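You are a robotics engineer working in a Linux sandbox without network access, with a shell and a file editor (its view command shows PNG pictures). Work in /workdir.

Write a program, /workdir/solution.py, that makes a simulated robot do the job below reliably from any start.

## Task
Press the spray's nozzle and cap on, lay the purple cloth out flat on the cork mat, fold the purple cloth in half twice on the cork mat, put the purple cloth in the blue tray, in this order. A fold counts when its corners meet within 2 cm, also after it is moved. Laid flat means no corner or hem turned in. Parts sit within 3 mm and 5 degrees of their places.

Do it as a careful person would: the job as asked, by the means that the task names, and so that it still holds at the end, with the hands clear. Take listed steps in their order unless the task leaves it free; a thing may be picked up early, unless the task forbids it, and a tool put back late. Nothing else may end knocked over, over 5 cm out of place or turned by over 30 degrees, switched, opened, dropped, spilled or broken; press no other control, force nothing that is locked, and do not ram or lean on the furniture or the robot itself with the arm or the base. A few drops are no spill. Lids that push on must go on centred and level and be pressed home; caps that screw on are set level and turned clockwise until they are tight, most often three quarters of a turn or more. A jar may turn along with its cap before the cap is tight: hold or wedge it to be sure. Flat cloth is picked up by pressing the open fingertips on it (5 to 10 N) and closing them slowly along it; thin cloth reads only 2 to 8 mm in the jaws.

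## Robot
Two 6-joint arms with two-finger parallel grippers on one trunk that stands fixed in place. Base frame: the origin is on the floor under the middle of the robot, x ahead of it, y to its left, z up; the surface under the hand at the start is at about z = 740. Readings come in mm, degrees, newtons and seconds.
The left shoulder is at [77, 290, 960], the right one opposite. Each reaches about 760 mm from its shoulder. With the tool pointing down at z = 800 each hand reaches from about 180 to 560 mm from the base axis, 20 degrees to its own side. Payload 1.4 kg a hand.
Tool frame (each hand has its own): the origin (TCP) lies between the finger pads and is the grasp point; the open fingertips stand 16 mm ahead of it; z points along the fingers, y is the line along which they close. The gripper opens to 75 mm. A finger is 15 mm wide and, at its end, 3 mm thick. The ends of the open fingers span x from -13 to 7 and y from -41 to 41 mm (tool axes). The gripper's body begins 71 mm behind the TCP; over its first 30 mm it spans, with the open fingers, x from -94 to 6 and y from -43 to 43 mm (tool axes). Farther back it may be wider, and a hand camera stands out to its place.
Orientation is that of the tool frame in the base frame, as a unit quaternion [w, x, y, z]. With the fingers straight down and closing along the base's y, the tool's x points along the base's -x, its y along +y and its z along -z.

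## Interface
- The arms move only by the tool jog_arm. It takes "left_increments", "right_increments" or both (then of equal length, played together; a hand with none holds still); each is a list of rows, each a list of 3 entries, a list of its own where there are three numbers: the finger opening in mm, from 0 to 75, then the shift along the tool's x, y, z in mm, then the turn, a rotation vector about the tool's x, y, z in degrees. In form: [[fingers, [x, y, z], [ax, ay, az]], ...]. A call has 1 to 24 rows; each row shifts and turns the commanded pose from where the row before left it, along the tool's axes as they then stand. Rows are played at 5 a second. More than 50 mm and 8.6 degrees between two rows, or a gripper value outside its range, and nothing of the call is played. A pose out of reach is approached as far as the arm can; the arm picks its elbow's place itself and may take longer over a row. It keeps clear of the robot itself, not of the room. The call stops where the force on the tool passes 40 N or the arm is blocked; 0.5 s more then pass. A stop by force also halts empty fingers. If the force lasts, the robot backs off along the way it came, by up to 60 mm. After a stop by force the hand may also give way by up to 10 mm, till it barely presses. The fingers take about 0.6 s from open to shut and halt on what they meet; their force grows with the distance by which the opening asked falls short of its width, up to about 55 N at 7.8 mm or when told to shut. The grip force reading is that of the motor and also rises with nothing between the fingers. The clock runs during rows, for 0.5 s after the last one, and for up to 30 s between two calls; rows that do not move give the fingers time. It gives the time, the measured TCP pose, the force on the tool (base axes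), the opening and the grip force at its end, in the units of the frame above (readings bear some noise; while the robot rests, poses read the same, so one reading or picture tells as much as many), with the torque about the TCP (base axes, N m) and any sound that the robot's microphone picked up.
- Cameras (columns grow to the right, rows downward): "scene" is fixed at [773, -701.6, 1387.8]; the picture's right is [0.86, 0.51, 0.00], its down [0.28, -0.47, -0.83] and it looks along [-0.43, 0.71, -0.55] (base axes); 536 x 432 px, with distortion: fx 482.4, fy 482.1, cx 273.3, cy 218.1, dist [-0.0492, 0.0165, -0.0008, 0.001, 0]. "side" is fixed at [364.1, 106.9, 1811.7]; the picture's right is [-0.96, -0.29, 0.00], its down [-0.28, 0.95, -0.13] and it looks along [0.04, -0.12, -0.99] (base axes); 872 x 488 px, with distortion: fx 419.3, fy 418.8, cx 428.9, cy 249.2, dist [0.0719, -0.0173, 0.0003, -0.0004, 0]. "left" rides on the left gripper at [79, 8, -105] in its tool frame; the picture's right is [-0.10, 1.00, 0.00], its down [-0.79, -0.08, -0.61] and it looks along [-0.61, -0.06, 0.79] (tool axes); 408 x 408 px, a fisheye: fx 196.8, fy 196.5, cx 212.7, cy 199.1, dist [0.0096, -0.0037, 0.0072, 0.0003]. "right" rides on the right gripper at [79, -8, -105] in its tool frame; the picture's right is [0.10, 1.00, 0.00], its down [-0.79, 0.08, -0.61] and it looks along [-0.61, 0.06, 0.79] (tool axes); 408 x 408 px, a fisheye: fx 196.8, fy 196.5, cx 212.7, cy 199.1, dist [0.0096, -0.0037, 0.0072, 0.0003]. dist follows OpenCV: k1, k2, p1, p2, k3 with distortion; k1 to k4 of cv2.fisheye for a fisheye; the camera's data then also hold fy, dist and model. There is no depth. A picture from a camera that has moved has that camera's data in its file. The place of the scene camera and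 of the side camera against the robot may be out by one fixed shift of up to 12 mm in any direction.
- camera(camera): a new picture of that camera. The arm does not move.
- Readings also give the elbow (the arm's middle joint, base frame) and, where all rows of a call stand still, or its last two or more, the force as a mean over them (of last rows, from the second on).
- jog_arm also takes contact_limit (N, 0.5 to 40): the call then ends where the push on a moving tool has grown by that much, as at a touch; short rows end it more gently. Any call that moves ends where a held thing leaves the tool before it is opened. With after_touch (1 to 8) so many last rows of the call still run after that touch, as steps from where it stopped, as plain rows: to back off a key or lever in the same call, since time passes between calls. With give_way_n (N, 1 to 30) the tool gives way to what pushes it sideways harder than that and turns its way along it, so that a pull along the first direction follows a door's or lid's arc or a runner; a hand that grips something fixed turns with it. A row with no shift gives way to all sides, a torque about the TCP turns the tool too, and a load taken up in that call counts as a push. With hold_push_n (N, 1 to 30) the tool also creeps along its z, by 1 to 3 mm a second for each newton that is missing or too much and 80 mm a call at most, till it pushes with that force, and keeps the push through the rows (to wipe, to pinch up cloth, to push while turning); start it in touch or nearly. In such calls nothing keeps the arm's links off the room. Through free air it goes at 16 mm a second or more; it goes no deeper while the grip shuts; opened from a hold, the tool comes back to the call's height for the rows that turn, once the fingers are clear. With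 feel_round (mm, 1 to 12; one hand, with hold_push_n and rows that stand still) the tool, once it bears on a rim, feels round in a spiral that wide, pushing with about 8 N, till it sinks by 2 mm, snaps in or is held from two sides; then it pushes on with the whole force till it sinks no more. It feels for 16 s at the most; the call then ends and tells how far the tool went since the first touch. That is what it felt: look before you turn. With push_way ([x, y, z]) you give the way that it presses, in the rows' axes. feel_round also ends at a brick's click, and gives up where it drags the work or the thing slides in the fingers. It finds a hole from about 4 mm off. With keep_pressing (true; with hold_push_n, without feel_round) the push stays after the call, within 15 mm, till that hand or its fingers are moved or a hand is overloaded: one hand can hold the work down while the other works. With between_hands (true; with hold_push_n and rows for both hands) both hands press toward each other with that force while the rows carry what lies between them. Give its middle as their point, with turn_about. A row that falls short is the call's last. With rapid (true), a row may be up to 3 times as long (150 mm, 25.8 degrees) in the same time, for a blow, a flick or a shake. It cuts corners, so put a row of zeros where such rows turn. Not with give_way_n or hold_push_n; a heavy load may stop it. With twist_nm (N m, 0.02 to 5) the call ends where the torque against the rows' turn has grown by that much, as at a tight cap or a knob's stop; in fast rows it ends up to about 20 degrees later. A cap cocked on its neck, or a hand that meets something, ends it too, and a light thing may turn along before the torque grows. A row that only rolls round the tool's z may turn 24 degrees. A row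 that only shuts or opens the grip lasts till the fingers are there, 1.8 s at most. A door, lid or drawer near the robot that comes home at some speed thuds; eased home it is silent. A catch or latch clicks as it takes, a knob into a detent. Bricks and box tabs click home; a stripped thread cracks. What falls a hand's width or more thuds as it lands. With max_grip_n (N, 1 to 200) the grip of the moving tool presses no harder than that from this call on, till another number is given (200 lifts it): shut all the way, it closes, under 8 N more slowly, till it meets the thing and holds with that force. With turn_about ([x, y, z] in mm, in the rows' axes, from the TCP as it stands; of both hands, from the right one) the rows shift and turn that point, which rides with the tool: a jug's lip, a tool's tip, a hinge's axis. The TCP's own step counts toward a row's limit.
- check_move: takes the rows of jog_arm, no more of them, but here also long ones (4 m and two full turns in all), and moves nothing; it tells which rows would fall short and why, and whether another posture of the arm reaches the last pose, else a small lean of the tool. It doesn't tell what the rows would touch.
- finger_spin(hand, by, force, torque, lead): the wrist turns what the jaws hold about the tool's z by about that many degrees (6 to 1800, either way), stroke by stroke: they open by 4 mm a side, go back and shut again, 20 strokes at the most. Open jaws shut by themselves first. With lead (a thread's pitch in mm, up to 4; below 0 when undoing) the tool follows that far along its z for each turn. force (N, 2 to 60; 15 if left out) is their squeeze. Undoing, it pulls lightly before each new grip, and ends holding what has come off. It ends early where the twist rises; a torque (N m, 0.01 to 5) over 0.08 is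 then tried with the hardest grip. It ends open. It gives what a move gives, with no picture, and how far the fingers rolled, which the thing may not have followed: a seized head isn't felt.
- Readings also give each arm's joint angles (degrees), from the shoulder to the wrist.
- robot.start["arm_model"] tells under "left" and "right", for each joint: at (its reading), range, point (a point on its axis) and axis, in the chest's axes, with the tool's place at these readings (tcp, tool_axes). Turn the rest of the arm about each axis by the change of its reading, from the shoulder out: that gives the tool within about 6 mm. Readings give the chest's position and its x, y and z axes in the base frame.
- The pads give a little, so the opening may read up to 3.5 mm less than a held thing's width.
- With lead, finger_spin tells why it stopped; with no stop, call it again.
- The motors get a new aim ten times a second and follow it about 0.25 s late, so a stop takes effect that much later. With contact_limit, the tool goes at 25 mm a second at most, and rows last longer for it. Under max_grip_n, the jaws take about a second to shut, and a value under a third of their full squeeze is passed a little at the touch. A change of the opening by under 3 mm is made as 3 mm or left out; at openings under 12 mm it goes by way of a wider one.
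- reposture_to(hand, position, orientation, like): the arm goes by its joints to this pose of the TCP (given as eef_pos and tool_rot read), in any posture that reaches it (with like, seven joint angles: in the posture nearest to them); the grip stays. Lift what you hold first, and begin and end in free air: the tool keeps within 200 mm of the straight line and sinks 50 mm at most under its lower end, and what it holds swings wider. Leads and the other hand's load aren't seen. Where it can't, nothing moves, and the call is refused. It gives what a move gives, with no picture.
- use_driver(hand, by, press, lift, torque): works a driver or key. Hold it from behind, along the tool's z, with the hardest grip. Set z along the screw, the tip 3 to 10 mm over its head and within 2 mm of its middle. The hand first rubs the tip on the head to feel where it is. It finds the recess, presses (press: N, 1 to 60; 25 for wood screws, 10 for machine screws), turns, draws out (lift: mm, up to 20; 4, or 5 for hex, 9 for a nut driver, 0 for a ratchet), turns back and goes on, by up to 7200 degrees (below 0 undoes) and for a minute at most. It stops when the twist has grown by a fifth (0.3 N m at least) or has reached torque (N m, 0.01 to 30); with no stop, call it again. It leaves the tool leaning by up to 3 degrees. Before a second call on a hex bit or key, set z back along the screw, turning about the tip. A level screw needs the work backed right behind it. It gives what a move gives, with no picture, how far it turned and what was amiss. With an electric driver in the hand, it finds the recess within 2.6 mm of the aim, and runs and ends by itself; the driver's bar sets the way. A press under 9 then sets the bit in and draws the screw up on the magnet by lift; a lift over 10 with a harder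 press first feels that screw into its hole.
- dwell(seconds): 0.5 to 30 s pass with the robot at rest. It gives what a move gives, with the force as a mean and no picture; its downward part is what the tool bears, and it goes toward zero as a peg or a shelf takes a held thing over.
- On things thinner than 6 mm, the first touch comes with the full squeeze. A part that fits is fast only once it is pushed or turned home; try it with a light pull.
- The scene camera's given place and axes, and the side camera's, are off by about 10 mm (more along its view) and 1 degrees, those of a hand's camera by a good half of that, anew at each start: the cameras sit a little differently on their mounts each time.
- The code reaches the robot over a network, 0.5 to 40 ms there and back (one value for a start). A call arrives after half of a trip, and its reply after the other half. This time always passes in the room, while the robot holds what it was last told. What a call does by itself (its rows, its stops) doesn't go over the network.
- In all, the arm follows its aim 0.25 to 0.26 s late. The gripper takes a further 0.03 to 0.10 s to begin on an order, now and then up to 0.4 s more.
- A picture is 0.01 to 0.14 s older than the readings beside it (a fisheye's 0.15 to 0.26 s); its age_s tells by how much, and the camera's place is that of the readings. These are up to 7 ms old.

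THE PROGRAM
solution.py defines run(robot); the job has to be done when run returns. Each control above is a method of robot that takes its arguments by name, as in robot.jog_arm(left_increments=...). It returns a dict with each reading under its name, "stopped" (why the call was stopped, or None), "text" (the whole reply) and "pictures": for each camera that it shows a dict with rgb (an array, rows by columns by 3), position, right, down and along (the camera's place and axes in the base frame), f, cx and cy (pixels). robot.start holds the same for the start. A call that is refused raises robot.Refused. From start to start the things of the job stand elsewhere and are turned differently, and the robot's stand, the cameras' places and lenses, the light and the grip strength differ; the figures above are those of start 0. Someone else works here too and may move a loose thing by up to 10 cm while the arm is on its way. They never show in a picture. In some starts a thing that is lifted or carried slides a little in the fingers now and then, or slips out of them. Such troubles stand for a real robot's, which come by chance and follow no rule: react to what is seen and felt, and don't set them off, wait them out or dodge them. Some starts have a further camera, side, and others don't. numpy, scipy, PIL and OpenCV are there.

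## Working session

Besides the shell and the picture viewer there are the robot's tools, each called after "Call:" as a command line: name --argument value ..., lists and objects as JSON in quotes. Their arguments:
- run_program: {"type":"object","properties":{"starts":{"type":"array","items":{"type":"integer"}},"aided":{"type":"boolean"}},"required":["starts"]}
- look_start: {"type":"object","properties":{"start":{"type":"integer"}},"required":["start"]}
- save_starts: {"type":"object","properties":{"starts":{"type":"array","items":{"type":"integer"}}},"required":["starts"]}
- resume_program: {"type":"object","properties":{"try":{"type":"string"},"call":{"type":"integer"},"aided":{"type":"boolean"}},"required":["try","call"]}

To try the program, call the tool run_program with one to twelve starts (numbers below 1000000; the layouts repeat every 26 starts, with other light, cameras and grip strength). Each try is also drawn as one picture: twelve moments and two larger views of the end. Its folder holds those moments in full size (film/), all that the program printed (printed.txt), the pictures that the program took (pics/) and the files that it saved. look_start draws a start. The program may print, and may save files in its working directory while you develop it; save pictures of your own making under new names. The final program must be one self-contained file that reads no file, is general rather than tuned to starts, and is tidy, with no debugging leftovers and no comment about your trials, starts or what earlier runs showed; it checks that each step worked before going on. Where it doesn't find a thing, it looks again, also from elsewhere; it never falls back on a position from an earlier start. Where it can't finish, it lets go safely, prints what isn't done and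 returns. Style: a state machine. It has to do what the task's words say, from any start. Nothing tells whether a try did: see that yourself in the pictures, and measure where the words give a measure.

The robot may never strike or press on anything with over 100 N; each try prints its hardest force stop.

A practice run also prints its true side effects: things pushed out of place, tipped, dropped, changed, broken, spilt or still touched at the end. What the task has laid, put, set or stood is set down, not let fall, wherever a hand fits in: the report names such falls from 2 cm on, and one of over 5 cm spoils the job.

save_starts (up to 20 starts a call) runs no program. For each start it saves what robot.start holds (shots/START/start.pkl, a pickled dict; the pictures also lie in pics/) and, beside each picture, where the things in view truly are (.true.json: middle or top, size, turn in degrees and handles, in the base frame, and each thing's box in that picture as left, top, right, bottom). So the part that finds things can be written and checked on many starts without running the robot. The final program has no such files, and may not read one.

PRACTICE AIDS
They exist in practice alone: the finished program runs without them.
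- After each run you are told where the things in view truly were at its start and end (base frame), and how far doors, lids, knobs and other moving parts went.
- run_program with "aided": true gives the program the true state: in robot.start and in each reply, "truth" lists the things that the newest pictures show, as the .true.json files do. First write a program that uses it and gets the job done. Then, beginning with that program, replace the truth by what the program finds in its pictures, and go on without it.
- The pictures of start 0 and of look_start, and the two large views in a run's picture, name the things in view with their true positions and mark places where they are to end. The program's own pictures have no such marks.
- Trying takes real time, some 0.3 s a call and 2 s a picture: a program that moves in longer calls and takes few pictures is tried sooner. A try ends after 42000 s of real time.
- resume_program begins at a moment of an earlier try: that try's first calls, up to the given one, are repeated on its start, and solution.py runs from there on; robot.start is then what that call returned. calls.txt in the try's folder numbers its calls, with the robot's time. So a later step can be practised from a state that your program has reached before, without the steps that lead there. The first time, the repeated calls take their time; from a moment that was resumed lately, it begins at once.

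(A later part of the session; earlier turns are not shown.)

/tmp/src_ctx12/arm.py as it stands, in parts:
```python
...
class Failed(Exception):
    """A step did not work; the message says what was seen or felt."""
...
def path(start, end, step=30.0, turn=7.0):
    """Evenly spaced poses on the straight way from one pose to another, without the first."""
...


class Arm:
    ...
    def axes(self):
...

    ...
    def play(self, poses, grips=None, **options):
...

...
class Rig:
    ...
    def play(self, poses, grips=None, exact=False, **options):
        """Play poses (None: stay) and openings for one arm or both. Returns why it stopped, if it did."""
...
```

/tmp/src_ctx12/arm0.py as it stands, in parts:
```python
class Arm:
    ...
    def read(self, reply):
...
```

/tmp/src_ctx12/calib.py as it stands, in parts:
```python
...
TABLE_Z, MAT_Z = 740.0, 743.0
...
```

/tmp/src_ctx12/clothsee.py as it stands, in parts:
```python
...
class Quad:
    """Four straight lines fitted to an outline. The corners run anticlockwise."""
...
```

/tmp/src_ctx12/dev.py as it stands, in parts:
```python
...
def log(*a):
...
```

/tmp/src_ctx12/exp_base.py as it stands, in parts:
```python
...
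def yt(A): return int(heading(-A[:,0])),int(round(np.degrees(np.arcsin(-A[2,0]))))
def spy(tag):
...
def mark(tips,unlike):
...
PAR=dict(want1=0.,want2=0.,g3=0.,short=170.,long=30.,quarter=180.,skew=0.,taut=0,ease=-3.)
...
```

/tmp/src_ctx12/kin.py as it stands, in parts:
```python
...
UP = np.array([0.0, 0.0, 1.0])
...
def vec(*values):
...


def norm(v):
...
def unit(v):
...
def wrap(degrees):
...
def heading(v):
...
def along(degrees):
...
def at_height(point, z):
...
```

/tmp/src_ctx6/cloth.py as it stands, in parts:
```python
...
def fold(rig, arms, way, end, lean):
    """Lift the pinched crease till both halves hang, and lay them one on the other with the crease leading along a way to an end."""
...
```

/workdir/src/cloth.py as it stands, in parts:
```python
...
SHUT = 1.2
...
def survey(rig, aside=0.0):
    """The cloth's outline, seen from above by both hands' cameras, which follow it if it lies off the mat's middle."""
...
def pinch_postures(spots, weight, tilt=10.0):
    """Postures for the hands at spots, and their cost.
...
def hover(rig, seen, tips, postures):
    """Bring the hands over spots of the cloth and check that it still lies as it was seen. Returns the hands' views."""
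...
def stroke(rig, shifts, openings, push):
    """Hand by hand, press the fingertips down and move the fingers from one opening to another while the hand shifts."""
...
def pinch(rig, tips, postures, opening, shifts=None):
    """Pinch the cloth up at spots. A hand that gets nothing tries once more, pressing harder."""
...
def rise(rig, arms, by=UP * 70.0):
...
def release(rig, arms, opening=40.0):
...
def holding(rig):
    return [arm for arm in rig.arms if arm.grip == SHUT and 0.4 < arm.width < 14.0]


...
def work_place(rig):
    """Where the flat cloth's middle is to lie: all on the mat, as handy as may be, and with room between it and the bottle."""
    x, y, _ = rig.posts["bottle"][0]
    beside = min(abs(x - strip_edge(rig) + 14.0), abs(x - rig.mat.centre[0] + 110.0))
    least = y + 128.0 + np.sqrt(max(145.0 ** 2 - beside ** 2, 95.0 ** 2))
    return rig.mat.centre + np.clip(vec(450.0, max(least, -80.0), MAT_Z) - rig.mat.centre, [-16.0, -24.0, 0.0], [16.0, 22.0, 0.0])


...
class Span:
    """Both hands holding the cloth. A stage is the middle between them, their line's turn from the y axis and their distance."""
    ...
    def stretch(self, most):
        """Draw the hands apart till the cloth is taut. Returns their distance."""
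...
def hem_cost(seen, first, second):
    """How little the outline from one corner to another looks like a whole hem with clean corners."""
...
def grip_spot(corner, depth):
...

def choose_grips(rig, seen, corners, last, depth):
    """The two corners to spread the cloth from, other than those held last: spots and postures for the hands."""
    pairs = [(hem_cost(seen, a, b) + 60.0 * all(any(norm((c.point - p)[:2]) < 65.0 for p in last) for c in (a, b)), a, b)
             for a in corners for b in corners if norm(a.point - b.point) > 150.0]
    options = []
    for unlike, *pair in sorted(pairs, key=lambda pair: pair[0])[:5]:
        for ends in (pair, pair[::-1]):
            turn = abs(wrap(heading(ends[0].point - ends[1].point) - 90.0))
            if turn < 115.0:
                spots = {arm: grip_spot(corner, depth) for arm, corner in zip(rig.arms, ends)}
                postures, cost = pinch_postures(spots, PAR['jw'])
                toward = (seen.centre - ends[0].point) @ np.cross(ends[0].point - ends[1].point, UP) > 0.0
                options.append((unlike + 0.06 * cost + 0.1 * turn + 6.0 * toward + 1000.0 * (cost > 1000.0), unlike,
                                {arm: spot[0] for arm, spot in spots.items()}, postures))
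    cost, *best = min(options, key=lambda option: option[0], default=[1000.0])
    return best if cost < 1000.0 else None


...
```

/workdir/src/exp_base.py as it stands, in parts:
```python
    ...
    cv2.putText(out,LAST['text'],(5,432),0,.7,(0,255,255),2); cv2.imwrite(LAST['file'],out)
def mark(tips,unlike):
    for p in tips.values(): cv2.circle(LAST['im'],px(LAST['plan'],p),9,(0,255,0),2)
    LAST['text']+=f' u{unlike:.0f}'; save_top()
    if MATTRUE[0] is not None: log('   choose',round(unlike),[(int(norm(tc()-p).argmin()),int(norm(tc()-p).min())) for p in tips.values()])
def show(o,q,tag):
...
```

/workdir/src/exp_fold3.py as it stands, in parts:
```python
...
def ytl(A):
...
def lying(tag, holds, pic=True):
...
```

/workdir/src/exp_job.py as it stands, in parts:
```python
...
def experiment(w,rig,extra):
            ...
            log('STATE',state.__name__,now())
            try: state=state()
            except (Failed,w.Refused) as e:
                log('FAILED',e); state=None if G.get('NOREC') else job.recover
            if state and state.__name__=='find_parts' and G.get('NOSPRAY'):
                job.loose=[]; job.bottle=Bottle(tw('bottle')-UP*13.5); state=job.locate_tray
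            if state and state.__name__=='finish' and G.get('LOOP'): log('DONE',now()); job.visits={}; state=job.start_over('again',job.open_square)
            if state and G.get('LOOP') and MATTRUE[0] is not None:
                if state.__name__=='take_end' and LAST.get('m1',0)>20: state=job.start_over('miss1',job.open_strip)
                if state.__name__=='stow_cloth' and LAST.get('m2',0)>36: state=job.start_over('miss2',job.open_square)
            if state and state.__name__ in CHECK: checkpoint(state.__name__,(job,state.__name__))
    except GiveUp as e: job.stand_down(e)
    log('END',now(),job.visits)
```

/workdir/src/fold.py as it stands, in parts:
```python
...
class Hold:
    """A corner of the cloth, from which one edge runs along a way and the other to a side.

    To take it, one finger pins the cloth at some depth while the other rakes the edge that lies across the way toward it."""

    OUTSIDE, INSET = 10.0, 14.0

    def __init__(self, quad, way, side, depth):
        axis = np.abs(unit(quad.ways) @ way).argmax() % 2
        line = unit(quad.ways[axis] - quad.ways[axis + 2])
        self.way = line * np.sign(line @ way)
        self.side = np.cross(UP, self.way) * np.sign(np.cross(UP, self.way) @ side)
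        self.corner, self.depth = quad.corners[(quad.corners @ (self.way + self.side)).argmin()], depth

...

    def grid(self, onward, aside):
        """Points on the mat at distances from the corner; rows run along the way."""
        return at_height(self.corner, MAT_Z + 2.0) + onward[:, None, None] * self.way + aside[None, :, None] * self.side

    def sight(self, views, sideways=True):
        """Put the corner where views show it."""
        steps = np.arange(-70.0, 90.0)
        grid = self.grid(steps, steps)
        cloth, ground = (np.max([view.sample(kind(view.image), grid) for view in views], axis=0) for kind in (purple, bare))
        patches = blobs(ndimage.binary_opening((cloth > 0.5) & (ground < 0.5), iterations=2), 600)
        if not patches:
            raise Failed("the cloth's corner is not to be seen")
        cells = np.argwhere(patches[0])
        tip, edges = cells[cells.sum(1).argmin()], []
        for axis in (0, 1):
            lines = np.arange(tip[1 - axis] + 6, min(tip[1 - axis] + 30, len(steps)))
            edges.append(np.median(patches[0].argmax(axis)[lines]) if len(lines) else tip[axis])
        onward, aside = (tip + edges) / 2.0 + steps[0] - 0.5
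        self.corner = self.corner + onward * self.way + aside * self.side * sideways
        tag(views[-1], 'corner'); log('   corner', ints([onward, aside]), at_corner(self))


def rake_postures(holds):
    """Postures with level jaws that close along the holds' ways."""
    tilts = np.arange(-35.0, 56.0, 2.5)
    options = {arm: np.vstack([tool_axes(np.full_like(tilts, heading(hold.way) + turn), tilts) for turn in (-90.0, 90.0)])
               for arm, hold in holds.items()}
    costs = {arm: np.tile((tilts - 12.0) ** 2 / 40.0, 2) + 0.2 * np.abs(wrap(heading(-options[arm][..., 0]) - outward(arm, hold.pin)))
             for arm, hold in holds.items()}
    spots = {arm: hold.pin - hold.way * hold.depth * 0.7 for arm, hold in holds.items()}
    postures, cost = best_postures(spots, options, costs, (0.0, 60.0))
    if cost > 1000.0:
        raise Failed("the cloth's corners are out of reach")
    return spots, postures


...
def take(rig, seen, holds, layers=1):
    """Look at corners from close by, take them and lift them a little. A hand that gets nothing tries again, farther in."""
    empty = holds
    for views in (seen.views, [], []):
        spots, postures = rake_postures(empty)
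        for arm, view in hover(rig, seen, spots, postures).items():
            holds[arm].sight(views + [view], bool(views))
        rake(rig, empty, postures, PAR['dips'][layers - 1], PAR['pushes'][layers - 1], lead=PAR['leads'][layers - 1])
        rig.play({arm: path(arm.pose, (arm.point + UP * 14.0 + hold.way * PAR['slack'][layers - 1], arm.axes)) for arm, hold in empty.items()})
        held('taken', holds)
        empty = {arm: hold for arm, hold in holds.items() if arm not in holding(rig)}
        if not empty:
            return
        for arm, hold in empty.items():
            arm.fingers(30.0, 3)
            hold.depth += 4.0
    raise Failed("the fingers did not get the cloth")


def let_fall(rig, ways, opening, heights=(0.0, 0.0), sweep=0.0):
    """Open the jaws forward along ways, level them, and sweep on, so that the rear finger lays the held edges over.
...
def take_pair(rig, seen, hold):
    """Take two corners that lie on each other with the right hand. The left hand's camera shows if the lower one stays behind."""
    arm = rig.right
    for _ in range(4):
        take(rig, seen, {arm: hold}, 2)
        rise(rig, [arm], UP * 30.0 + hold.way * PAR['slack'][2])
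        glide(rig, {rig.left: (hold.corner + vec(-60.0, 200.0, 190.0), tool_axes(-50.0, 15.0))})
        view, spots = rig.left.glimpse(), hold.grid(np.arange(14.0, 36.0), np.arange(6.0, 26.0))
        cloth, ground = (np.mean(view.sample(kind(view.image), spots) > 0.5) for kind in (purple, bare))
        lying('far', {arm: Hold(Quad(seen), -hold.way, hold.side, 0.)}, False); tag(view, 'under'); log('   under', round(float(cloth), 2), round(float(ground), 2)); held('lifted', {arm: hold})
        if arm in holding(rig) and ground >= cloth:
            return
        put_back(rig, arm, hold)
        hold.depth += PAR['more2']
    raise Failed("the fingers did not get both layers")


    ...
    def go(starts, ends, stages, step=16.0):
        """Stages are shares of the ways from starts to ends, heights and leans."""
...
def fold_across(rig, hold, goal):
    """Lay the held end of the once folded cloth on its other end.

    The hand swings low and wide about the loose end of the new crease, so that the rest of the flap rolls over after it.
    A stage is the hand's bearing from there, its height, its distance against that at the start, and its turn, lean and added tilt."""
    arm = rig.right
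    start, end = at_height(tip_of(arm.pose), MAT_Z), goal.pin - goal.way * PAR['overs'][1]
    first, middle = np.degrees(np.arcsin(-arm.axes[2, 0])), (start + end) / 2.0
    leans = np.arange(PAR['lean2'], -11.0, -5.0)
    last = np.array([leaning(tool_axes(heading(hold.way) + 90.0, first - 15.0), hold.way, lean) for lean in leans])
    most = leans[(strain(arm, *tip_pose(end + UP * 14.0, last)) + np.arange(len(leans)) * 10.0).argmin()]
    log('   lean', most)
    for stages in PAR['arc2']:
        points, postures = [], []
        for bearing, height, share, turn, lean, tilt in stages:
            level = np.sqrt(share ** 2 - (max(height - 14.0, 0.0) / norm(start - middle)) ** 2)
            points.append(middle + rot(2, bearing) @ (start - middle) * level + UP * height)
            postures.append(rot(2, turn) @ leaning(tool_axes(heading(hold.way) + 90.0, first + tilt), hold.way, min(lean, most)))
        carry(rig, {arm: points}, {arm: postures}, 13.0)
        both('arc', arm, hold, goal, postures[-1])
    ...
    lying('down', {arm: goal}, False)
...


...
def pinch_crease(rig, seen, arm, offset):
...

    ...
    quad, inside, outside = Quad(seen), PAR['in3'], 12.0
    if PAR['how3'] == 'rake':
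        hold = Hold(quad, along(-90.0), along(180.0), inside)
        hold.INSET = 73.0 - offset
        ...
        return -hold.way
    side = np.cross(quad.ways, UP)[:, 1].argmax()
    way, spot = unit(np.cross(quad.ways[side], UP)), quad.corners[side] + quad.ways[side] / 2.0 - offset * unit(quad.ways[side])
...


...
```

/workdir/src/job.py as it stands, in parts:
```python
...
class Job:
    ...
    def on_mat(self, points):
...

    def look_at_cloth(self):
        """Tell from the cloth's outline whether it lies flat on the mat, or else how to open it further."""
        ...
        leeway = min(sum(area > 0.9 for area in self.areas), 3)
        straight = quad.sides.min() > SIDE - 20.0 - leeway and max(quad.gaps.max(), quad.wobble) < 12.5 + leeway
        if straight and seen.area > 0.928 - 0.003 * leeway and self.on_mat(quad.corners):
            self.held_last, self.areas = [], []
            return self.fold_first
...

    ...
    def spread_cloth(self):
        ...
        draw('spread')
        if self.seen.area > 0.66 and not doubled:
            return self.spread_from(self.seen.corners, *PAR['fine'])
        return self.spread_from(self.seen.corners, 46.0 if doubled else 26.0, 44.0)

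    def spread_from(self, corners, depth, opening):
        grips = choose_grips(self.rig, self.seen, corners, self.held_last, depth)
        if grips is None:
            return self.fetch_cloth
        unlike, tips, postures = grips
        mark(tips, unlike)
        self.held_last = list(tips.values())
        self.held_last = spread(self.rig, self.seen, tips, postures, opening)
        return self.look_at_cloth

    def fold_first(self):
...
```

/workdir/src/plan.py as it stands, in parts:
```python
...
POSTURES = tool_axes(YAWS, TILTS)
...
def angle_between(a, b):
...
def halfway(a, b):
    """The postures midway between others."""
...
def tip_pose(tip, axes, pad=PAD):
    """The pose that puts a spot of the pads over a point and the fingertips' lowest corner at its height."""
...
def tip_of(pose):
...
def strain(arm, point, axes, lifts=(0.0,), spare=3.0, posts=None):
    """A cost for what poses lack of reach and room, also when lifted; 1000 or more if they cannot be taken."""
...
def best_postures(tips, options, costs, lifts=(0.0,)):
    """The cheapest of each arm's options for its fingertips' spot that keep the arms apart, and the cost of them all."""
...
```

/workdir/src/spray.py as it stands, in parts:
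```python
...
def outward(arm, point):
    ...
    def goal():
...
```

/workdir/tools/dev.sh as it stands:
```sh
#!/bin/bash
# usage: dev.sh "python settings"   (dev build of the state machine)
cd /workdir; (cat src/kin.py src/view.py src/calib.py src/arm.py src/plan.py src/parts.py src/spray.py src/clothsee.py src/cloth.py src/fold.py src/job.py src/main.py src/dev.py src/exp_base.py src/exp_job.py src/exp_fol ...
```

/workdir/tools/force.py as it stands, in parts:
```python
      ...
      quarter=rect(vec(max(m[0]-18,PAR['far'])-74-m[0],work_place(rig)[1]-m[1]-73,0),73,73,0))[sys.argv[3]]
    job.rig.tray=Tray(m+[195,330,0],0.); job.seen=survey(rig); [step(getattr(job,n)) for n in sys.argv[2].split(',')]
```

```bash
cd /workdir; cp src/cloth.py src/cloth_ctx15.py; cp src/fold.py src/fold_ctx15.py; cp src/job.py src/job_ctx15.py
python3 - <<'EOF'
import re
f=open('src/fold.py').read()
old=f[f.index('    OUTSIDE, INSET = 10.0, 14.0'):f.index('    def grid(self')]
new='''    OUTSIDE, inset, turn = 10.0, 14.0, 0.0

    def __init__(self, corner, way, side, depth):
        self.corner, self.way, self.side, self.depth = corner, way, side, depth

    @classmethod
    def on(cls, quad, way, side, depth):
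        """The hold at that corner of a quadrangle whose edges run nearest to a way and a side."""
        axis = np.abs(unit(quad.ways) @ way).argmax() % 2
        line = unit(quad.ways[axis] - quad.ways[axis + 2])
        way = line * np.sign(line @ way)
        side = np.cross(UP, way) * np.sign(np.cross(UP, way) @ side)
        return cls(quad.corners[(quad.corners @ (way + side)).argmin()], way, side, depth)

    @property
    def pin(self):
        return self.corner + self.way * self.depth + self.side * self.inset

'''
f=f.replace(old,new)
f=f.replace('''    def sight(self, views, sideways=True):
        """Put the corner where views show it."""
        steps = np.arange(-70.0, 90.0)''','''    def sight(self, views, sideways=True, reach=70.0):
        """Put the corner where views show it, within reach of where it was taken to be."""
        steps = np.arange(-reach, reach + 20.0)''')
f=f.replace("iterations=2), 600)","iterations=2), 400)")
f=f.replace("holds[arm].sight(views + [view], bool(views))","holds[arm].sight(views + [view], bool(views), 28.0 if views else 45.0)")
f=f.replace('''    costs = {arm: np.tile((tilts - 12.0) ** 2 / 40.0, 2) + 0.2 * np.abs(wrap(heading(-options[arm][..., 0]) - outward(arm, hold.pin)))
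             for arm, hold in holds.items()}
''','''    yaws = {arm: heading(-options[arm][..., 0]) for arm in holds}
    costs = {arm: np.tile((tilts - 12.0) ** 2 / 40.0, 2) + 0.2 * np.abs(wrap(yaws[arm] - outward(arm, hold.pin)))
             + 1000.0 * (np.abs(wrap(yaws[arm] - hold.turn + arm.kin.sign * 25.0)) > 105.0) for arm, hold in holds.items()}
''')
f=f.replace('''    postures, cost = best_postures(spots, options, costs, (0.0, 60.0))
    if cost > 1000.0:
        raise Failed("the cloth's corners are out of reach")
    return spots, postures
''','''    return spots, *best_postures(spots, options, costs, (0.0, 60.0))
''')
f=f.replace('''        spots, postures = rake_postures(empty)
''','''        spots, postures, cost = rake_postures(empty)
        if cost > 1000.0:
            raise Failed("the cloth's corners are out of reach")
''')
f=f.replace("lying('far', {arm: Hold(Quad(seen),","lying('far', {arm: Hold.on(Quad(seen),")
f=f.replace("start, end = at_height(tip_of(arm.pose), MAT_Z), goal.pin - goal.way * PAR['overs'][1]","start, end = at_height(tip_of(arm.pose), MAT_Z), goal.pin - goal.way * PAR['overs'][1] - goal.side * PAR['out2']")
a=f.index("    if PAR['how3'] == 'rake':"); b=f.index("    side = np.cross(quad.ways, UP)")
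f=f[:a]+f[b:]
open('src/fold.py','w').write(f)

j=open('src/job.py').read()
j=j.replace("Hold(quad,","Hold.on(quad,").replace("Hold(Quad(","Hold.on(Quad(")
j=j.replace('''        if self.seen.area > 0.66 and not doubled:
            return self.spread_from(self.seen.corners, *PAR['fine'])
        return self.spread_from(self.seen.corners, 46.0 if doubled else 26.0, 44.0)

    def spread_from(self, corners, depth, opening):
        grips = choose_grips(self.rig, self.seen, corners, self.held_last, depth)
        if grips is None:
            return self.fetch_cloth
        unlike, tips, postures = grips
        mark(tips, unlike)
        self.held_last = list(tips.values())
        self.held_last = spread(self.rig, self.seen, tips, postures, opening)
        return self.look_at_cloth
''','''        if doubled:
            return self.spread_from(self.seen.corners, 46.0, 44.0)
        return self.spread_from(self.seen.corners, *((20.0, 36.0) if self.seen.area > 0.66 else (26.0, 44.0)), self.seen.area > PAR['rakefrom'])

    def spread_from(self, corners, depth, opening, by_edges=False):
        rig = self.rig
        grips = choose_grips(rig, self.seen, corners, self.held_last, depth, by_edges)
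        if grips is None:
            return self.fetch_cloth
        unlike, tips, postures, holds = grips
        mark(tips, unlike, holds)
        self.held_last = list(tips.values())
        if holds:
            self.held_last = spread_by_edges(rig, self.seen, holds)
        else:
            self.held_last = spread_by_pinches(rig, self.seen, tips, postures, opening)
        return self.look_at_cloth
''')
j=j.replace("max(quad.gaps.max(), quad.wobble) < 12.5 + leeway","max(quad.gaps.max(), quad.wobble) < 13.5 + leeway / 2.0")
open('src/job.py','w').write(j)

c=open('src/cloth.py').read()
a=c.index("def choose_grips(")
c=c[:a]+'''def edge_holds(rig, ends, turn, toward):
    """Holds at two corners: on the edge between them if the cloth is to be laid toward the robot, else on the edges beside it."""
    holds = {}
    for arm, corner in zip(rig.arms, ends):
        side, other = sorted(corner.sides, key=lambda side: side @ along(turn + 90.0) * arm.kin.sign, reverse=not toward)
        hold = holds[arm] = Hold(corner.point, unit(other - (other @ side) * side), side, PAR['depth0'])
        hold.inset, hold.turn = hold.inset + hold.depth * np.tan(np.radians(np.clip(90.0 - corner.angle, 0.0, 35.0))), turn
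    return holds


def choose_grips(rig, seen, corners, last, depth, by_edges):
    """The two corners to spread the cloth from, other than those held last: spots, postures and, if edges can be raked, holds."""
    pairs = [(hem_cost(seen, a, b) + PAR['again'] * all(any(norm((c.point - p)[:2]) < 65.0 for p in last) for c in (a, b)), a, b)
             for a in corners for b in corners if norm(a.point - b.point) > 150.0]
    options = []
    for unlike, *pair in sorted(pairs, key=lambda pair: pair[0])[:5]:
        for ends in (pair, pair[::-1]):
            turn = wrap(heading(ends[0].point - ends[1].point) - 90.0)
            if abs(turn) > 115.0:
                continue
            toward = (seen.centre - ends[0].point) @ along(turn) > 0.0
            spots = {arm: grip_spot(corner, depth) for arm, corner in zip(rig.arms, ends)}
            ways = [({arm: spot[0] for arm, spot in spots.items()}, *pinch_postures(spots, 0.3), None)]
            if by_edges:
                holds = edge_holds(rig, ends, turn, toward)
                ways.append((*rake_postures(holds), holds))
            for tips, postures, cost, holds in ways:
                if cost < 1000.0:
                    pinched = (12.0 + 25.0 * (seen.area > 0.8)) * by_edges + 6.0 * toward
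                    options.append((unlike + 0.06 * cost + 0.1 * abs(turn) + pinched * (holds is None), unlike, tips, postures, holds))
    return min(options, key=lambda option: option[0])[1:] if options else None


def spread(rig, seen):
    """Hang the cloth taut between both hands and lay it on the mat, the held edge leading.

    Returns the way along x that it was laid, and whether the jaws could be levelled at the end."""
    def stage(x, z):
        return vec(x, place[1], MAT_Z + z, 0.0, width)

    span, place = Span(rig), work_place(rig)
    first = span.first
    way = -np.sign((seen.centre - first[:3]) @ along(first[3]))
    end = place[0] + way * 112.0
    start = np.clip(end - way * 390.0, 240.0, 710.0)
    width = first[4]
    span.go([first + vec(0.0, 0.0, 110.0, 0.0, 0.0), stage(np.clip(first[0], 380.0, 500.0), 320.0)], 30.0)
    width = span.stretch(330.0)
    span.go([stage(start, 315.0)], 30.0)
    spy('hang')
    level = max(abs(end - start) - 275.0, 71.0)
    span.go([stage(start + way * 70.0, 240.0), stage(start + way * level, 240.0)] + [stage(end - way * back, z) for back, z in PAR['prof']])
    tips = {arm: tip_of(arm.aimed) for arm in rig.arms}
    costs = {arm: angle_between(POSTURES, span.axes[arm]) + angle_between(POSTURES, arm.axes)
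             + strain(arm, *tip_pose(tip, halfway(POSTURES, arm.axes)), spare=-5.0) for arm, tip in tips.items()}
    postures, cost = best_postures(tips, dict.fromkeys(tips, POSTURES), costs)
    log('   laid', way, first[3], first[4], width, [(yt(span.axes[a]), ytl(a.axes), yt(postures[a])) for a in tips], round(cost))
    if cost < 1000.0:
        rig.play({arm: path(arm.aimed, tip_pose(tip, postures[arm])) for arm, tip in tips.items()})
    spy('laid')
    return way, cost < 1000.0


def spread_by_edges(rig, seen, holds):
    """Spread the cloth from two raked corners. Returns where they end."""
    take(rig, seen, holds)
    signs = {arm: -np.sign(arm.axes[:, 1] @ hold.way) for arm, hold in holds.items()}
    spread(rig, seen)
    ends = [tip_of(arm.pose) for arm in holds]
    let_fall(rig, {arm: unit(at_height(arm.axes[:, 1], 0.0)) * sign for arm, sign in signs.items()}, *PAR['fall0'])
    return ends


def spread_by_pinches(rig, seen, tips, postures, opening):
    """Spread the cloth from two pinched corners, and smooth the pinches out. Returns where they end."""
    def gathered(axes, line):
        return 0.5 * opening * abs(axes[:, 1] @ line) * line

    hover(rig, seen, tips, postures)
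    line = unit(tips[rig.left] - tips[rig.right])
    pinch(rig, tips, postures, opening, {arm: -arm.kin.sign * gathered(postures[arm], line) - UP for arm in tips})
    way, level = spread(rig, seen)
    if not level:
        release(rig, rig.arms)
        return []
    stroke(rig, {arm: arm.kin.sign * gathered(arm.axes, along(90.0)) + way * gathered(arm.axes, along(0.0)) for arm in tips}, (SHUT, opening), 4.0)
    ends = [tip_of(arm.pose) for arm in tips]
    rise(rig, rig.arms)
    return ends
'''
c=c.replace("0.4 < arm.width < 14.0","0.9 < arm.width < 14.0")
c=c.replace("vec(450.0, max(least, -80.0), MAT_Z) - rig.mat.centre, [-16.0, -24.0, 0.0], [16.0, 22.0, 0.0])","vec(450.0, max(least, 2.0), MAT_Z) - rig.mat.centre, [-16.0, 0.0, 0.0], [16.0, 25.0, 0.0])")
open('src/cloth.py','w').write(c)

b=open('src/exp_base.py').read()
b=b.replace("def mark(tips,unlike):","def mark(tips,unlike,holds=None):").replace("LAST['text']+=f' u{unlike:.0f}'","LAST['text']+=f' u{unlike:.0f}'+' R'*bool(holds)").replace("log('   choose',round(unlike),","log('   choose'+'R'*bool(holds),round(unlike),")
open('src/exp_base.py','w').write(b)
open('src/exp_fold3.py','a').write("PAR.update(rakefrom=0.,depth0=21.,again=60.,fall0=(22.,(9.,5.),20.),out2=5.,overs=(6.,4.))\n")
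EOF
grep -n "def along" -A3 src/kin.py; cat tools/fake.py | head -80
```

```text
59:def along(degrees):
60-    angle = np.radians(degrees)
61-    return np.stack([np.cos(angle), np.sin(angle), np.zeros_like(angle)], -1)
62-
# kinematic stand-in robot with a flat painted cloth, for catching code errors and unreachable plans
exec(open('/workdir/tools/ck.py').read())
class Fake:
    class Refused(Exception): pass
    def __init__(s,n,poly):
        s.start=pickle.load(open(f'/workdir/shots/{n}/start.pkl','rb')); s.start.pop('truth',None)
        import json
        s.mat=np.array([t for t in json.load(open(f'/workdir/shots/{n}/pics/000_scene.true.json'))['things'] if 'cork' in t['name']][0]['top'])
        s.poly=poly; s.t=0; s.kin={};s.pose={};s.mount={};s.w={}; s.bad=0
        for a in('left','right'):
            s.kin[a]=Kinematics(s.start['arm_model'][a],s.start['chest position'])
            s.pose[a]=s.kin[a].forward(np.delete(np.array(s.start[a+'_joint angles']),2)); v=_View(s.start['pictures'][a])
            p,A=s.pose[a]; s.mount[a]=A.T@(v.origin-p),A.T@v.axes; s.w[a]=75.
    def jog_arm(s,**k):
        for a in s.kin:
            for g,d,r in k.get(a+'_increments',[]):
                assert norm(np.array(d))<=50 and norm(np.array(r))<=8.6
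                p,A=s.pose[a]; s.pose[a]=p+A@d,A@from_rotvec(r); s.w[a]=max(g,2.5) if s.pose[a][0][2]<800 or s.w[a]==2.5 else g
                m=s.kin[a].margin(s.kin[a].inverse(*s.pose[a]))
                if m<-2 and s.bad<s.t: s.bad=s.t+20; print('   FAKE out of reach',a,s.pose[a][0],round(m,1))
            if 'hold_push_n' in k and a+'_increments' in k: s.pose[a]=tip_pose(at_height(tip_of(s.pose[a]),745),s.pose[a][1])
        s.t+=.5+.2*max(len(k.get(a+'_increments',[])) for a in s.kin)
        r=dict(t=s.t,stopped=None,text='')
        for a in s.kin:
            r.update({a+'_joint angles':np.insert(s.kin[a].inverse(*s.pose[a]),2,0),a+'_eef_pos':s.pose[a][0],a+'_grip_width':s.w[a],a+'_ft_force':[0,0,0]})
        return r
    def camera(s,camera):
        pic=dict(s.start['pictures'][camera])
        if camera in s.kin:
            p,A=s.pose[camera]; R=A@s.mount[camera][1]; pic.update(position=p+A@s.mount[camera][0],right=R[:,0],down=R[:,1],along=R[:,2])
        v=_View(pic); h,w=v.image.shape[:2]; P=v.on_plane(np.stack(np.meshgrid(np.arange(0,w,.5)-.25,np.arange(0,h,.5)-.25),-1),743)[...,:2]-s.mat[:2]
        im=np.full(P.shape[:2]+(3,),190,np.uint8); im[(np.abs(P)<MAT_HALF).all(-1)]=(170,122,78)
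        for poly,col in ((np.array([[85,220],[305,220],[305,440],[85,440]]),(60,110,180)),(np.array(s.poly),(150,110,195))):
            M=np.zeros((1600,1600),np.uint8); cv2.fillPoly(M,[np.int32(poly[:,::-1]+800)],1); I=np.clip(np.round(P+800),0,1599).astype(int); im[M[I[...,0],I[...,1]]>0]=col
        pic['rgb']=cv2.resize(im,(w,h),interpolation=cv2.INTER_AREA); return dict(pictures={camera:pic})
def make(n,poly):
    f=Fake(n,poly); W[0]=w=Wrap(f); job=Job(w); w.rig=job.rig; job.loose=[]
    job.rig.mat=Mat(f.mat,0.); b=[float(x) for x in open('/workdir/tools/bo').read().split('\n')[n].split()]; job.bottle=Bottle(vec(*b,783.5)); job.shun_bottle(8.)
    for a in job.rig.arms: a.empty=1.2; a.model.x[:]=0; a.model.learn=lambda *k:None
    glide(job.rig,{a:home(a) for a in job.rig.arms})
    return f,job
def step(state):
    t=time.process_time()
    try: nxt=state()
    except Failed as e: print('FAILED',state.__name__,e); return None
    print('>>',state.__name__,'->',nxt and nxt.__name__,'cpu',round(time.process_time()-t,1)); return nxt
os.chdir('/tmp')
```

```bash
cd /workdir; cat tools/ck.py | head -20; python3 - <<'EOF'
s=open('/workdir/tools/force.py').read()
s=s.replace("job.seen=survey(rig); [step","job.seen=survey(rig); job.held_last=[c.point for c in job.seen.corners if (c.point-job.seen.centre)[0]*int(os.environ.get('HELD',0))>0]; [step")
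open('/workdir/tools/force.py','w').write(s)
EOF
tools/dev.sh "NOSPRAY=1"; for h in 1 -1; do echo HELD $h; HELD=$h tools/py tools/force.py 2,0,18,3,13,1,10 spread_cloth flat 2>&1 | grep -v -E "corner|tension|taken" | cut -c1-190; done
```

```text
from common import *
import os
_cwd=os.getcwd(); os.chdir('/tmp'); exec(open('/workdir/solution.py').read()); os.chdir(_cwd)
def log(*a): print(*[np.round(x,2) if isinstance(x,float) else x for x in a])
def ck(run,k=-1):
    fs=sorted(glob.glob(f'/workdir/runs/{run}/ck_*.pkl'),key=lambda f:float(f.split('ck_')[1][:-4]))
    s,n,MATTRUE[0],tr=pickle.load(open(fs[k],'rb')); rig,extra=_dec(s,{}); return rig,extra
def shots(run):
    d=pickle.load(open(glob.glob(f'/workdir/runs/{run}')[0]+'/shots.pkl','rb'));out=[]
    for s in d['shots']:
        v=_View(s['pic']);v.__dict__.update(s);v.bgr=np.ascontiguousarray(s['pic']['rgb'][...,::-1]);out.append(v)
    mat=Mat(d['mat'][0],0);mat.axes=d['mat'][1]
    return out,mat
def tru(v,mat,name,key='centre'):
    t=[t for n,t in v.truth.items() if name in n][0]
    return mat.centre+(np.array(t[key],float)-v.truth['cork mat']['top'])@mat.axes.T
def over(v,part,col,im,k=3):
    for p in v.project(part.contour(v)[0]): cv2.circle(im,tuple(np.int32((p+.5)*k)),1,col,-1)
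def crop(v,parts,half=70,k=3):
    im=cv2.resize(v.bgr,None,fx=k,fy=k,interpolation=cv2.INTER_CUBIC)
HELD 1
===== 2 [388. -20. 743.]
   pinch [('l', [-0.3, -9.4, 2.0], 2.5, np.float64(0.0)), ('r', [-1.4, 12.4, 2.0], 2.5, np.float64(0.0))]
   laid -1.0 2.3 240.2 333.2 [((-54, 10), (-54, 10, 0), (-52, 10)), ((42, 10), (42, 10, 0), (45, 10))] 9
>> spread_cloth -> look_at_cloth cpu 5.0
===== 0 [438. -20. 743.]
   rake [('l', 21.0, (-88, 12), '[0,1,1]', 2.5, 0), ('r', 21.0, (91, 12), '[0,0,1]', 2.5, 0)]
   laid -1.0 2.1 262.3 331.3 [((-91, 12), (-91, 12, 1), (-90, 10)), ((90, 12), (90, 12, -1), (90, 10))] 11
>> spread_cloth -> look_at_cloth cpu 5.1
===== 18 [438.  30. 743.]
   rake [('l', 21.0, (-88, 12), '[0,0,1]', 2.5, 0), ('r', 21.0, (92, 12), '[0,-1,1]', 2.5, 0)]
   laid -1.0 2.3 264.4 333.4 [((-90, 12), (-90, 12, 1), (-90, 10)), ((89, 12), (89, 12, -1), (90, 10))] 11
>> spread_cloth -> look_at_cloth cpu 4.8
===== 3 [488. -20. 743.]
   rake [('l', 21.0, (-89, 12), '[0,1,1]', 2.5, 0), ('r', 21.0, (91, 12), '[0,0,1]', 2.5, 0)]
   laid -1.0 2.3 263.8 332.8 [((-91, 12), (-91, 12, 1), (-90, 10)), ((89, 12), (89, 12, -1), (90, 10))] 12
>> spread_cloth -> look_at_cloth cpu 4.8
===== 13 [488. -70. 743.]
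   rake [('l', 21.0, (-88, 12), '[0,1,1]', 2.5, 0), ('r', 21.0, (91, 12), '[0,0,1]', 2.5, 0)]
   laid -1.0 2.1 263.0 332.0 [((-91, 12), (-91, 12, 1), (-90, 10)), ((89, 12), (89, 12, -1), (90, 10))] 11
>> spread_cloth -> look_at_cloth cpu 4.6
===== 1 [538. -70. 743.]
   rake [('l', 21.0, (-88, 12), '[0,1,0]', 2.5, 0), ('r', 21.0, (90, 12), '[0,0,1]', 2.5, 0)]
   laid -1.0 2.0 263.8 332.9 [((-91, 12), (-91, 12, 1), (-90, 10)), ((88, 12), (88, 12, -1), (90, 10))] 11
>> spread_cloth -> look_at_cloth cpu 4.5
===== 10 [538. -20. 743.]
   rake [('l', 21.0, (-89, 12), '[0,0,1]', 2.5, 0), ('r', 21.0, (91, 12), '[0,0,1]', 2.5, 0)]
   laid -1.0 2.2 262.4 331.4 [((-91, 12), (-91, 12, 1), (-90, 10)), ((89, 12), (89, 12, -1), (82, 10))] 20
>> spread_cloth -> look_at_cloth cpu 4.7
HELD -1
===== 2 [388. -20. 743.]
   rake [('l', 21.0, (1, 12), '[0,-1,0]', 2.5, 0), ('r', 21.0, (2, 12), '[0,1,0]', 2.5, 0)]
   laid 1.0 2.5 251.5 328.5 [((-1, 12), (-1, 12, -1), (0, 10)), ((0, 12), (0, 12, 1), (0, 10))] 11
>> spread_cloth -> look_at_cloth cpu 4.8
===== 0 [438. -20. 743.]
   rake [('l', 21.0, (0, 18), '[0,-2,0]', 2.5, 0), ('r', 21.0, (0, 20), '[0,2,-1]', 2.5, 0)]
   laid 1.0 2.4 250.9 327.8 [((-1, 17), (-1, 17, -1), (0, 15)), ((-2, 20), (-2, 20, 1), (0, 20))] 11
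>> spread_cloth -> look_at_cloth cpu 4.6
===== 18 [438.  30. 743.]
   pinch [('l', [-1.4, -16.1, 2.0], 2.5, np.float64(0.0)), ('r', [-3.5, 17.0, 2.0], 2.5, np.float64(0.0))]
   laid 1.0 1.5 229.0 330.0 [((35, 20), (35, 20, 0), (37, 20)), ((-31, 30), (-19, 39, -17), (-37, 50))] 45
>> spread_cloth -> look_at_cloth cpu 4.6
===== 3 [488. -20. 743.]
   rake [('l', 21.0, (2, 22), '[0,-2,-1]', 2.5, 0), ('r', 21.0, (0, 25), '[0,2,-1]', 2.5, 0)]
   laid 1.0 2.5 251.9 328.9 [((0, 22), (0, 22, -1), (0, 20)), ((-2, 24), (-2, 24, 1), (0, 25))] 9
>> spread_cloth -> look_at_cloth cpu 4.5
===== 13 [488. -70. 743.]
   rake [('l', 21.0, (2, 28), '[0,-2,-1]', 2.5, 0), ('r', 21.0, (1, 22), '[0,2,-1]', 2.5, 0)]
   laid 1.0 2.2 251.9 328.9 [((0, 27), (0, 27, -1), (0, 25)), ((0, 22), (0, 22, 1), (0, 20))] 9
>> spread_cloth -> look_at_cloth cpu 4.4
===== 1 [538. -70. 743.]
   rake [('l', 21.0, (1, 38), '[0,-3,-2]', 2.5, 0), ('r', 21.0, (1, 33), '[0,3,-2]', 2.5, 0)]
   laid 1.0 2.0 252.1 329.1 [((0, 37), (0, 37, -1), (0, 35)), ((-1, 32), (-1, 32, 1), (0, 30))] 9
>> spread_cloth -> look_at_cloth cpu 4.3
===== 10 [538. -20. 743.]
   rake [('l', 21.0, (1, 33), '[0,-3,-2]', 2.5, 0), ('r', 21.0, (0, 35), '[0,3,-2]', 2.5, 0)]
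   laid 1.0 2.1 251.4 328.4 [((0, 32), (0, 32, -1), (0, 30)), ((-2, 34), (-2, 34, 1), (0, 35))] 10
>> spread_cloth -> look_at_cloth cpu 4.5
```

```bash
cd /workdir; tools/py tools/force.py 2,18,20,10 fold_first flat 2>&1 | grep -v -E "corner|tension|taken" | cut -c1-190;  tools/py tools/force.py 2,18,20,10,1,0 take_end,fold_second stripy 2>&1 | grep -E "===|FAIL|lean|>>|rake" | cut -c1-190; sed -n '3p;19p' tools/bo
```

```text
===== 2 [388. -20. 743.]
   rake [('l', 20.0, (2, 12), '[0,-1,0]', 2.5, 0)]
    put (2, 12, 0)
   rake [('l', 21.0, (-87, 0), '[0,0,1]', 2.5, 0), ('r', 21.0, (92, 10), '[0,0,1]', 2.5, 0)]
    pulled (-87, 12, 0) (92, 12, 0) 111
    far (-87, 12, 0) (92, 12, 0)
    down (-84, 12, -15) (89, 12, 15)
    laid (-87, 12, 0) (92, 12, 0)
>> fold_first -> check_first cpu 2.8
===== 18 [438.  30. 743.]
   FAKE out of reach left [574.4 176.4 875.3] -2.3
   rake [('l', 20.0, (2, 15), '[0,-1,0]', 2.5, 0)]
    put (2, 15, 0)
   rake [('l', 21.0, (-87, 12), '[0,0,1]', 2.5, 0), ('r', 21.0, (92, 12), '[0,-1,1]', 2.5, 0)]
    pulled (-88, 12, 0) (92, 12, 0) 112
    far (-88, 12, 0) (92, 12, 0)
    down (-84, 12, -15) (89, 12, 15)
    laid (-88, 12, 0) (92, 12, 0)
>> fold_first -> check_first cpu 2.7
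===== 20 [438.  30. 743.]
   FAKE out of reach left [573.7 174.3 875.2] -2.1
   rake [('l', 20.0, (2, 15), '[0,-1,0]', 2.5, 0)]
    put (2, 15, 0)
   rake [('l', 21.0, (-87, 12), '[0,0,1]', 2.5, 0), ('r', 21.0, (92, 12), '[0,-1,1]', 2.5, 0)]
    pulled (-88, 12, 0) (92, 12, 0) 112
    far (-88, 12, 0) (92, 12, 0)
    down (-84, 12, -15) (91, 12, 5)
    laid (-88, 12, 0) (92, 12, 0)
>> fold_first -> check_first cpu 2.8
===== 10 [538. -20. 743.]
   rake [('l', 20.0, (2, 33), '[0,-3,-2]', 2.5, 0)]
    put (2, 32, 0)
   rake [('l', 21.0, (-87, 12), '[0,0,1]', 2.5, 0), ('r', 21.0, (92, 12), '[0,0,1]', 2.5, 0)]
    pulled (-84, 11, -20) (90, 12, 10) 112
    far (-84, 11, -20) (90, 12, 10)
    down (-84, 12, -15) (91, 12, 5)
   FAKE out of reach left [509.1 142.5 767.6] -2.6
    laid (-88, 12, 0) (92, 12, 0)
>> fold_first -> check_first cpu 2.8
===== 2 [388. -20. 743.]
   rake [('r', 20.0, (0, 30), '[4,-4,-5]', 2.5, 0)]
>> take_end -> fold_second cpu 0.5
   lean 40.0
>> fold_second -> check_second cpu 0.2
===== 18 [438.  30. 743.]
   rake [('r', 20.0, (0, 40), '[5,-5,-7]', 2.5, 0)]
>> take_end -> fold_second cpu 0.6
   lean 40.0
>> fold_second -> check_second cpu 0.2
===== 20 [438.  30. 743.]
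   rake [('r', 20.0, (0, 40), '[5,-5,-7]', 2.5, 0)]
>> take_end -> fold_second cpu 0.6
   lean 30.0
>> fold_second -> check_second cpu 0.2
===== 10 [538. -20. 743.]
   rake [('r', 20.0, (0, 45), '[5,-6,-8]', 2.5, 0)]
>> take_end -> fold_second cpu 0.5
   lean 15.0
>> fold_second -> check_second cpu 0.2
===== 1 [538. -70. 743.]
   rake [('r', 20.0, (0, 35), '[5,-6,-7]', 2.5, 0)]
>> take_end -> fold_second cpu 0.5
   lean 0.0
>> fold_second -> check_second cpu 0.2
===== 0 [438. -20. 743.]
   rake [('r', 20.0, (0, 30), '[4,-4,-5]', 2.5, 0)]
>> take_end -> fold_second cpu 0.5
   lean 10.0
>> fold_second -> check_second cpu 0.2
296.0 -282.0
549.0 -191.0
```

```bash
cd /workdir; python3 - <<'EOF'
j=open('src/job.py').read()
j=j.replace('''        if straight and seen.area > 0.928 - 0.003 * leeway and self.on_mat(quad.corners):
''','''        if straight and seen.area > 0.928 - 0.003 * leeway and self.on_mat(quad.corners) and rake_postures(self.near_holds(quad))[2] < 1000.0:
''')
j=j.replace('''        holds = {arm: Hold.on(quad, along(0.0), along(-90.0 * arm.kin.sign), PAR['depth1']) for arm in rig.arms}
''','''        holds = self.near_holds(quad)
''')
j=j.replace('''    def look_at_cloth(self):''','''    def near_holds(self, quad):
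        return {arm: Hold.on(quad, along(0.0), along(-90.0 * arm.kin.sign), PAR['depth1']) for arm in self.rig.arms}

    def look_at_cloth(self):''')
open('src/job.py','w').write(j)
e=open('src/exp_job.py').read()
e=e.replace("LAST.get('m1',0)>20","LAST.get('m1',0)>24")
open('src/exp_job.py','w').write(e)
EOF
cat > /tmp/fl <<'EOF'
NOSPRAY=1;LOOP=1;SPY=1;TMAX=750;TAG='r100';VARIANTS=[dict(rakefrom=0.),dict(rakefrom=.66)]*6;CHECK=('fold_first','take_end','stow_cloth');PAR.update(short=190,quarter=220);DRAW=dict(spread=dict(depth0=[19.,22.],fall0=[(22.,(9.,5.),20.),(22.,(0.,3.),0.)]),fold1=dict(pre=[0.,20.],fall1=[(22.,(9.,5.),24.),(20.,(7.,4.),30.)]),fold2=dict(lean2=[40.,15.]),stow=dict(fall3=[(20.,(0.,5.)),(30.,(0.,5.))]))
EOF
tools/dev.sh "$(cat /tmp/fl)"; tools/py tools/force.py 3,2 look_at_cloth,spread_cloth flat 2>&1 | grep -E "===|FAIL|Error|>>|line" | cut -c1-190;  tools/py tools/force.py 3 stow_cloth quarter 2>&1 | grep -E "===|FAIL|Error|>>|line" | cut -c1-190
```

```text
===== 3 [488. -20. 743.]
>> look_at_cloth -> fold_first cpu 0.5
>> spread_cloth -> look_at_cloth cpu 4.8
===== 2 [388. -20. 743.]
>> look_at_cloth -> fold_first cpu 0.5
>> spread_cloth -> look_at_cloth cpu 4.7
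===== 3 [488. -20. 743.]
>> stow_cloth -> check_tray cpu 2.5
```

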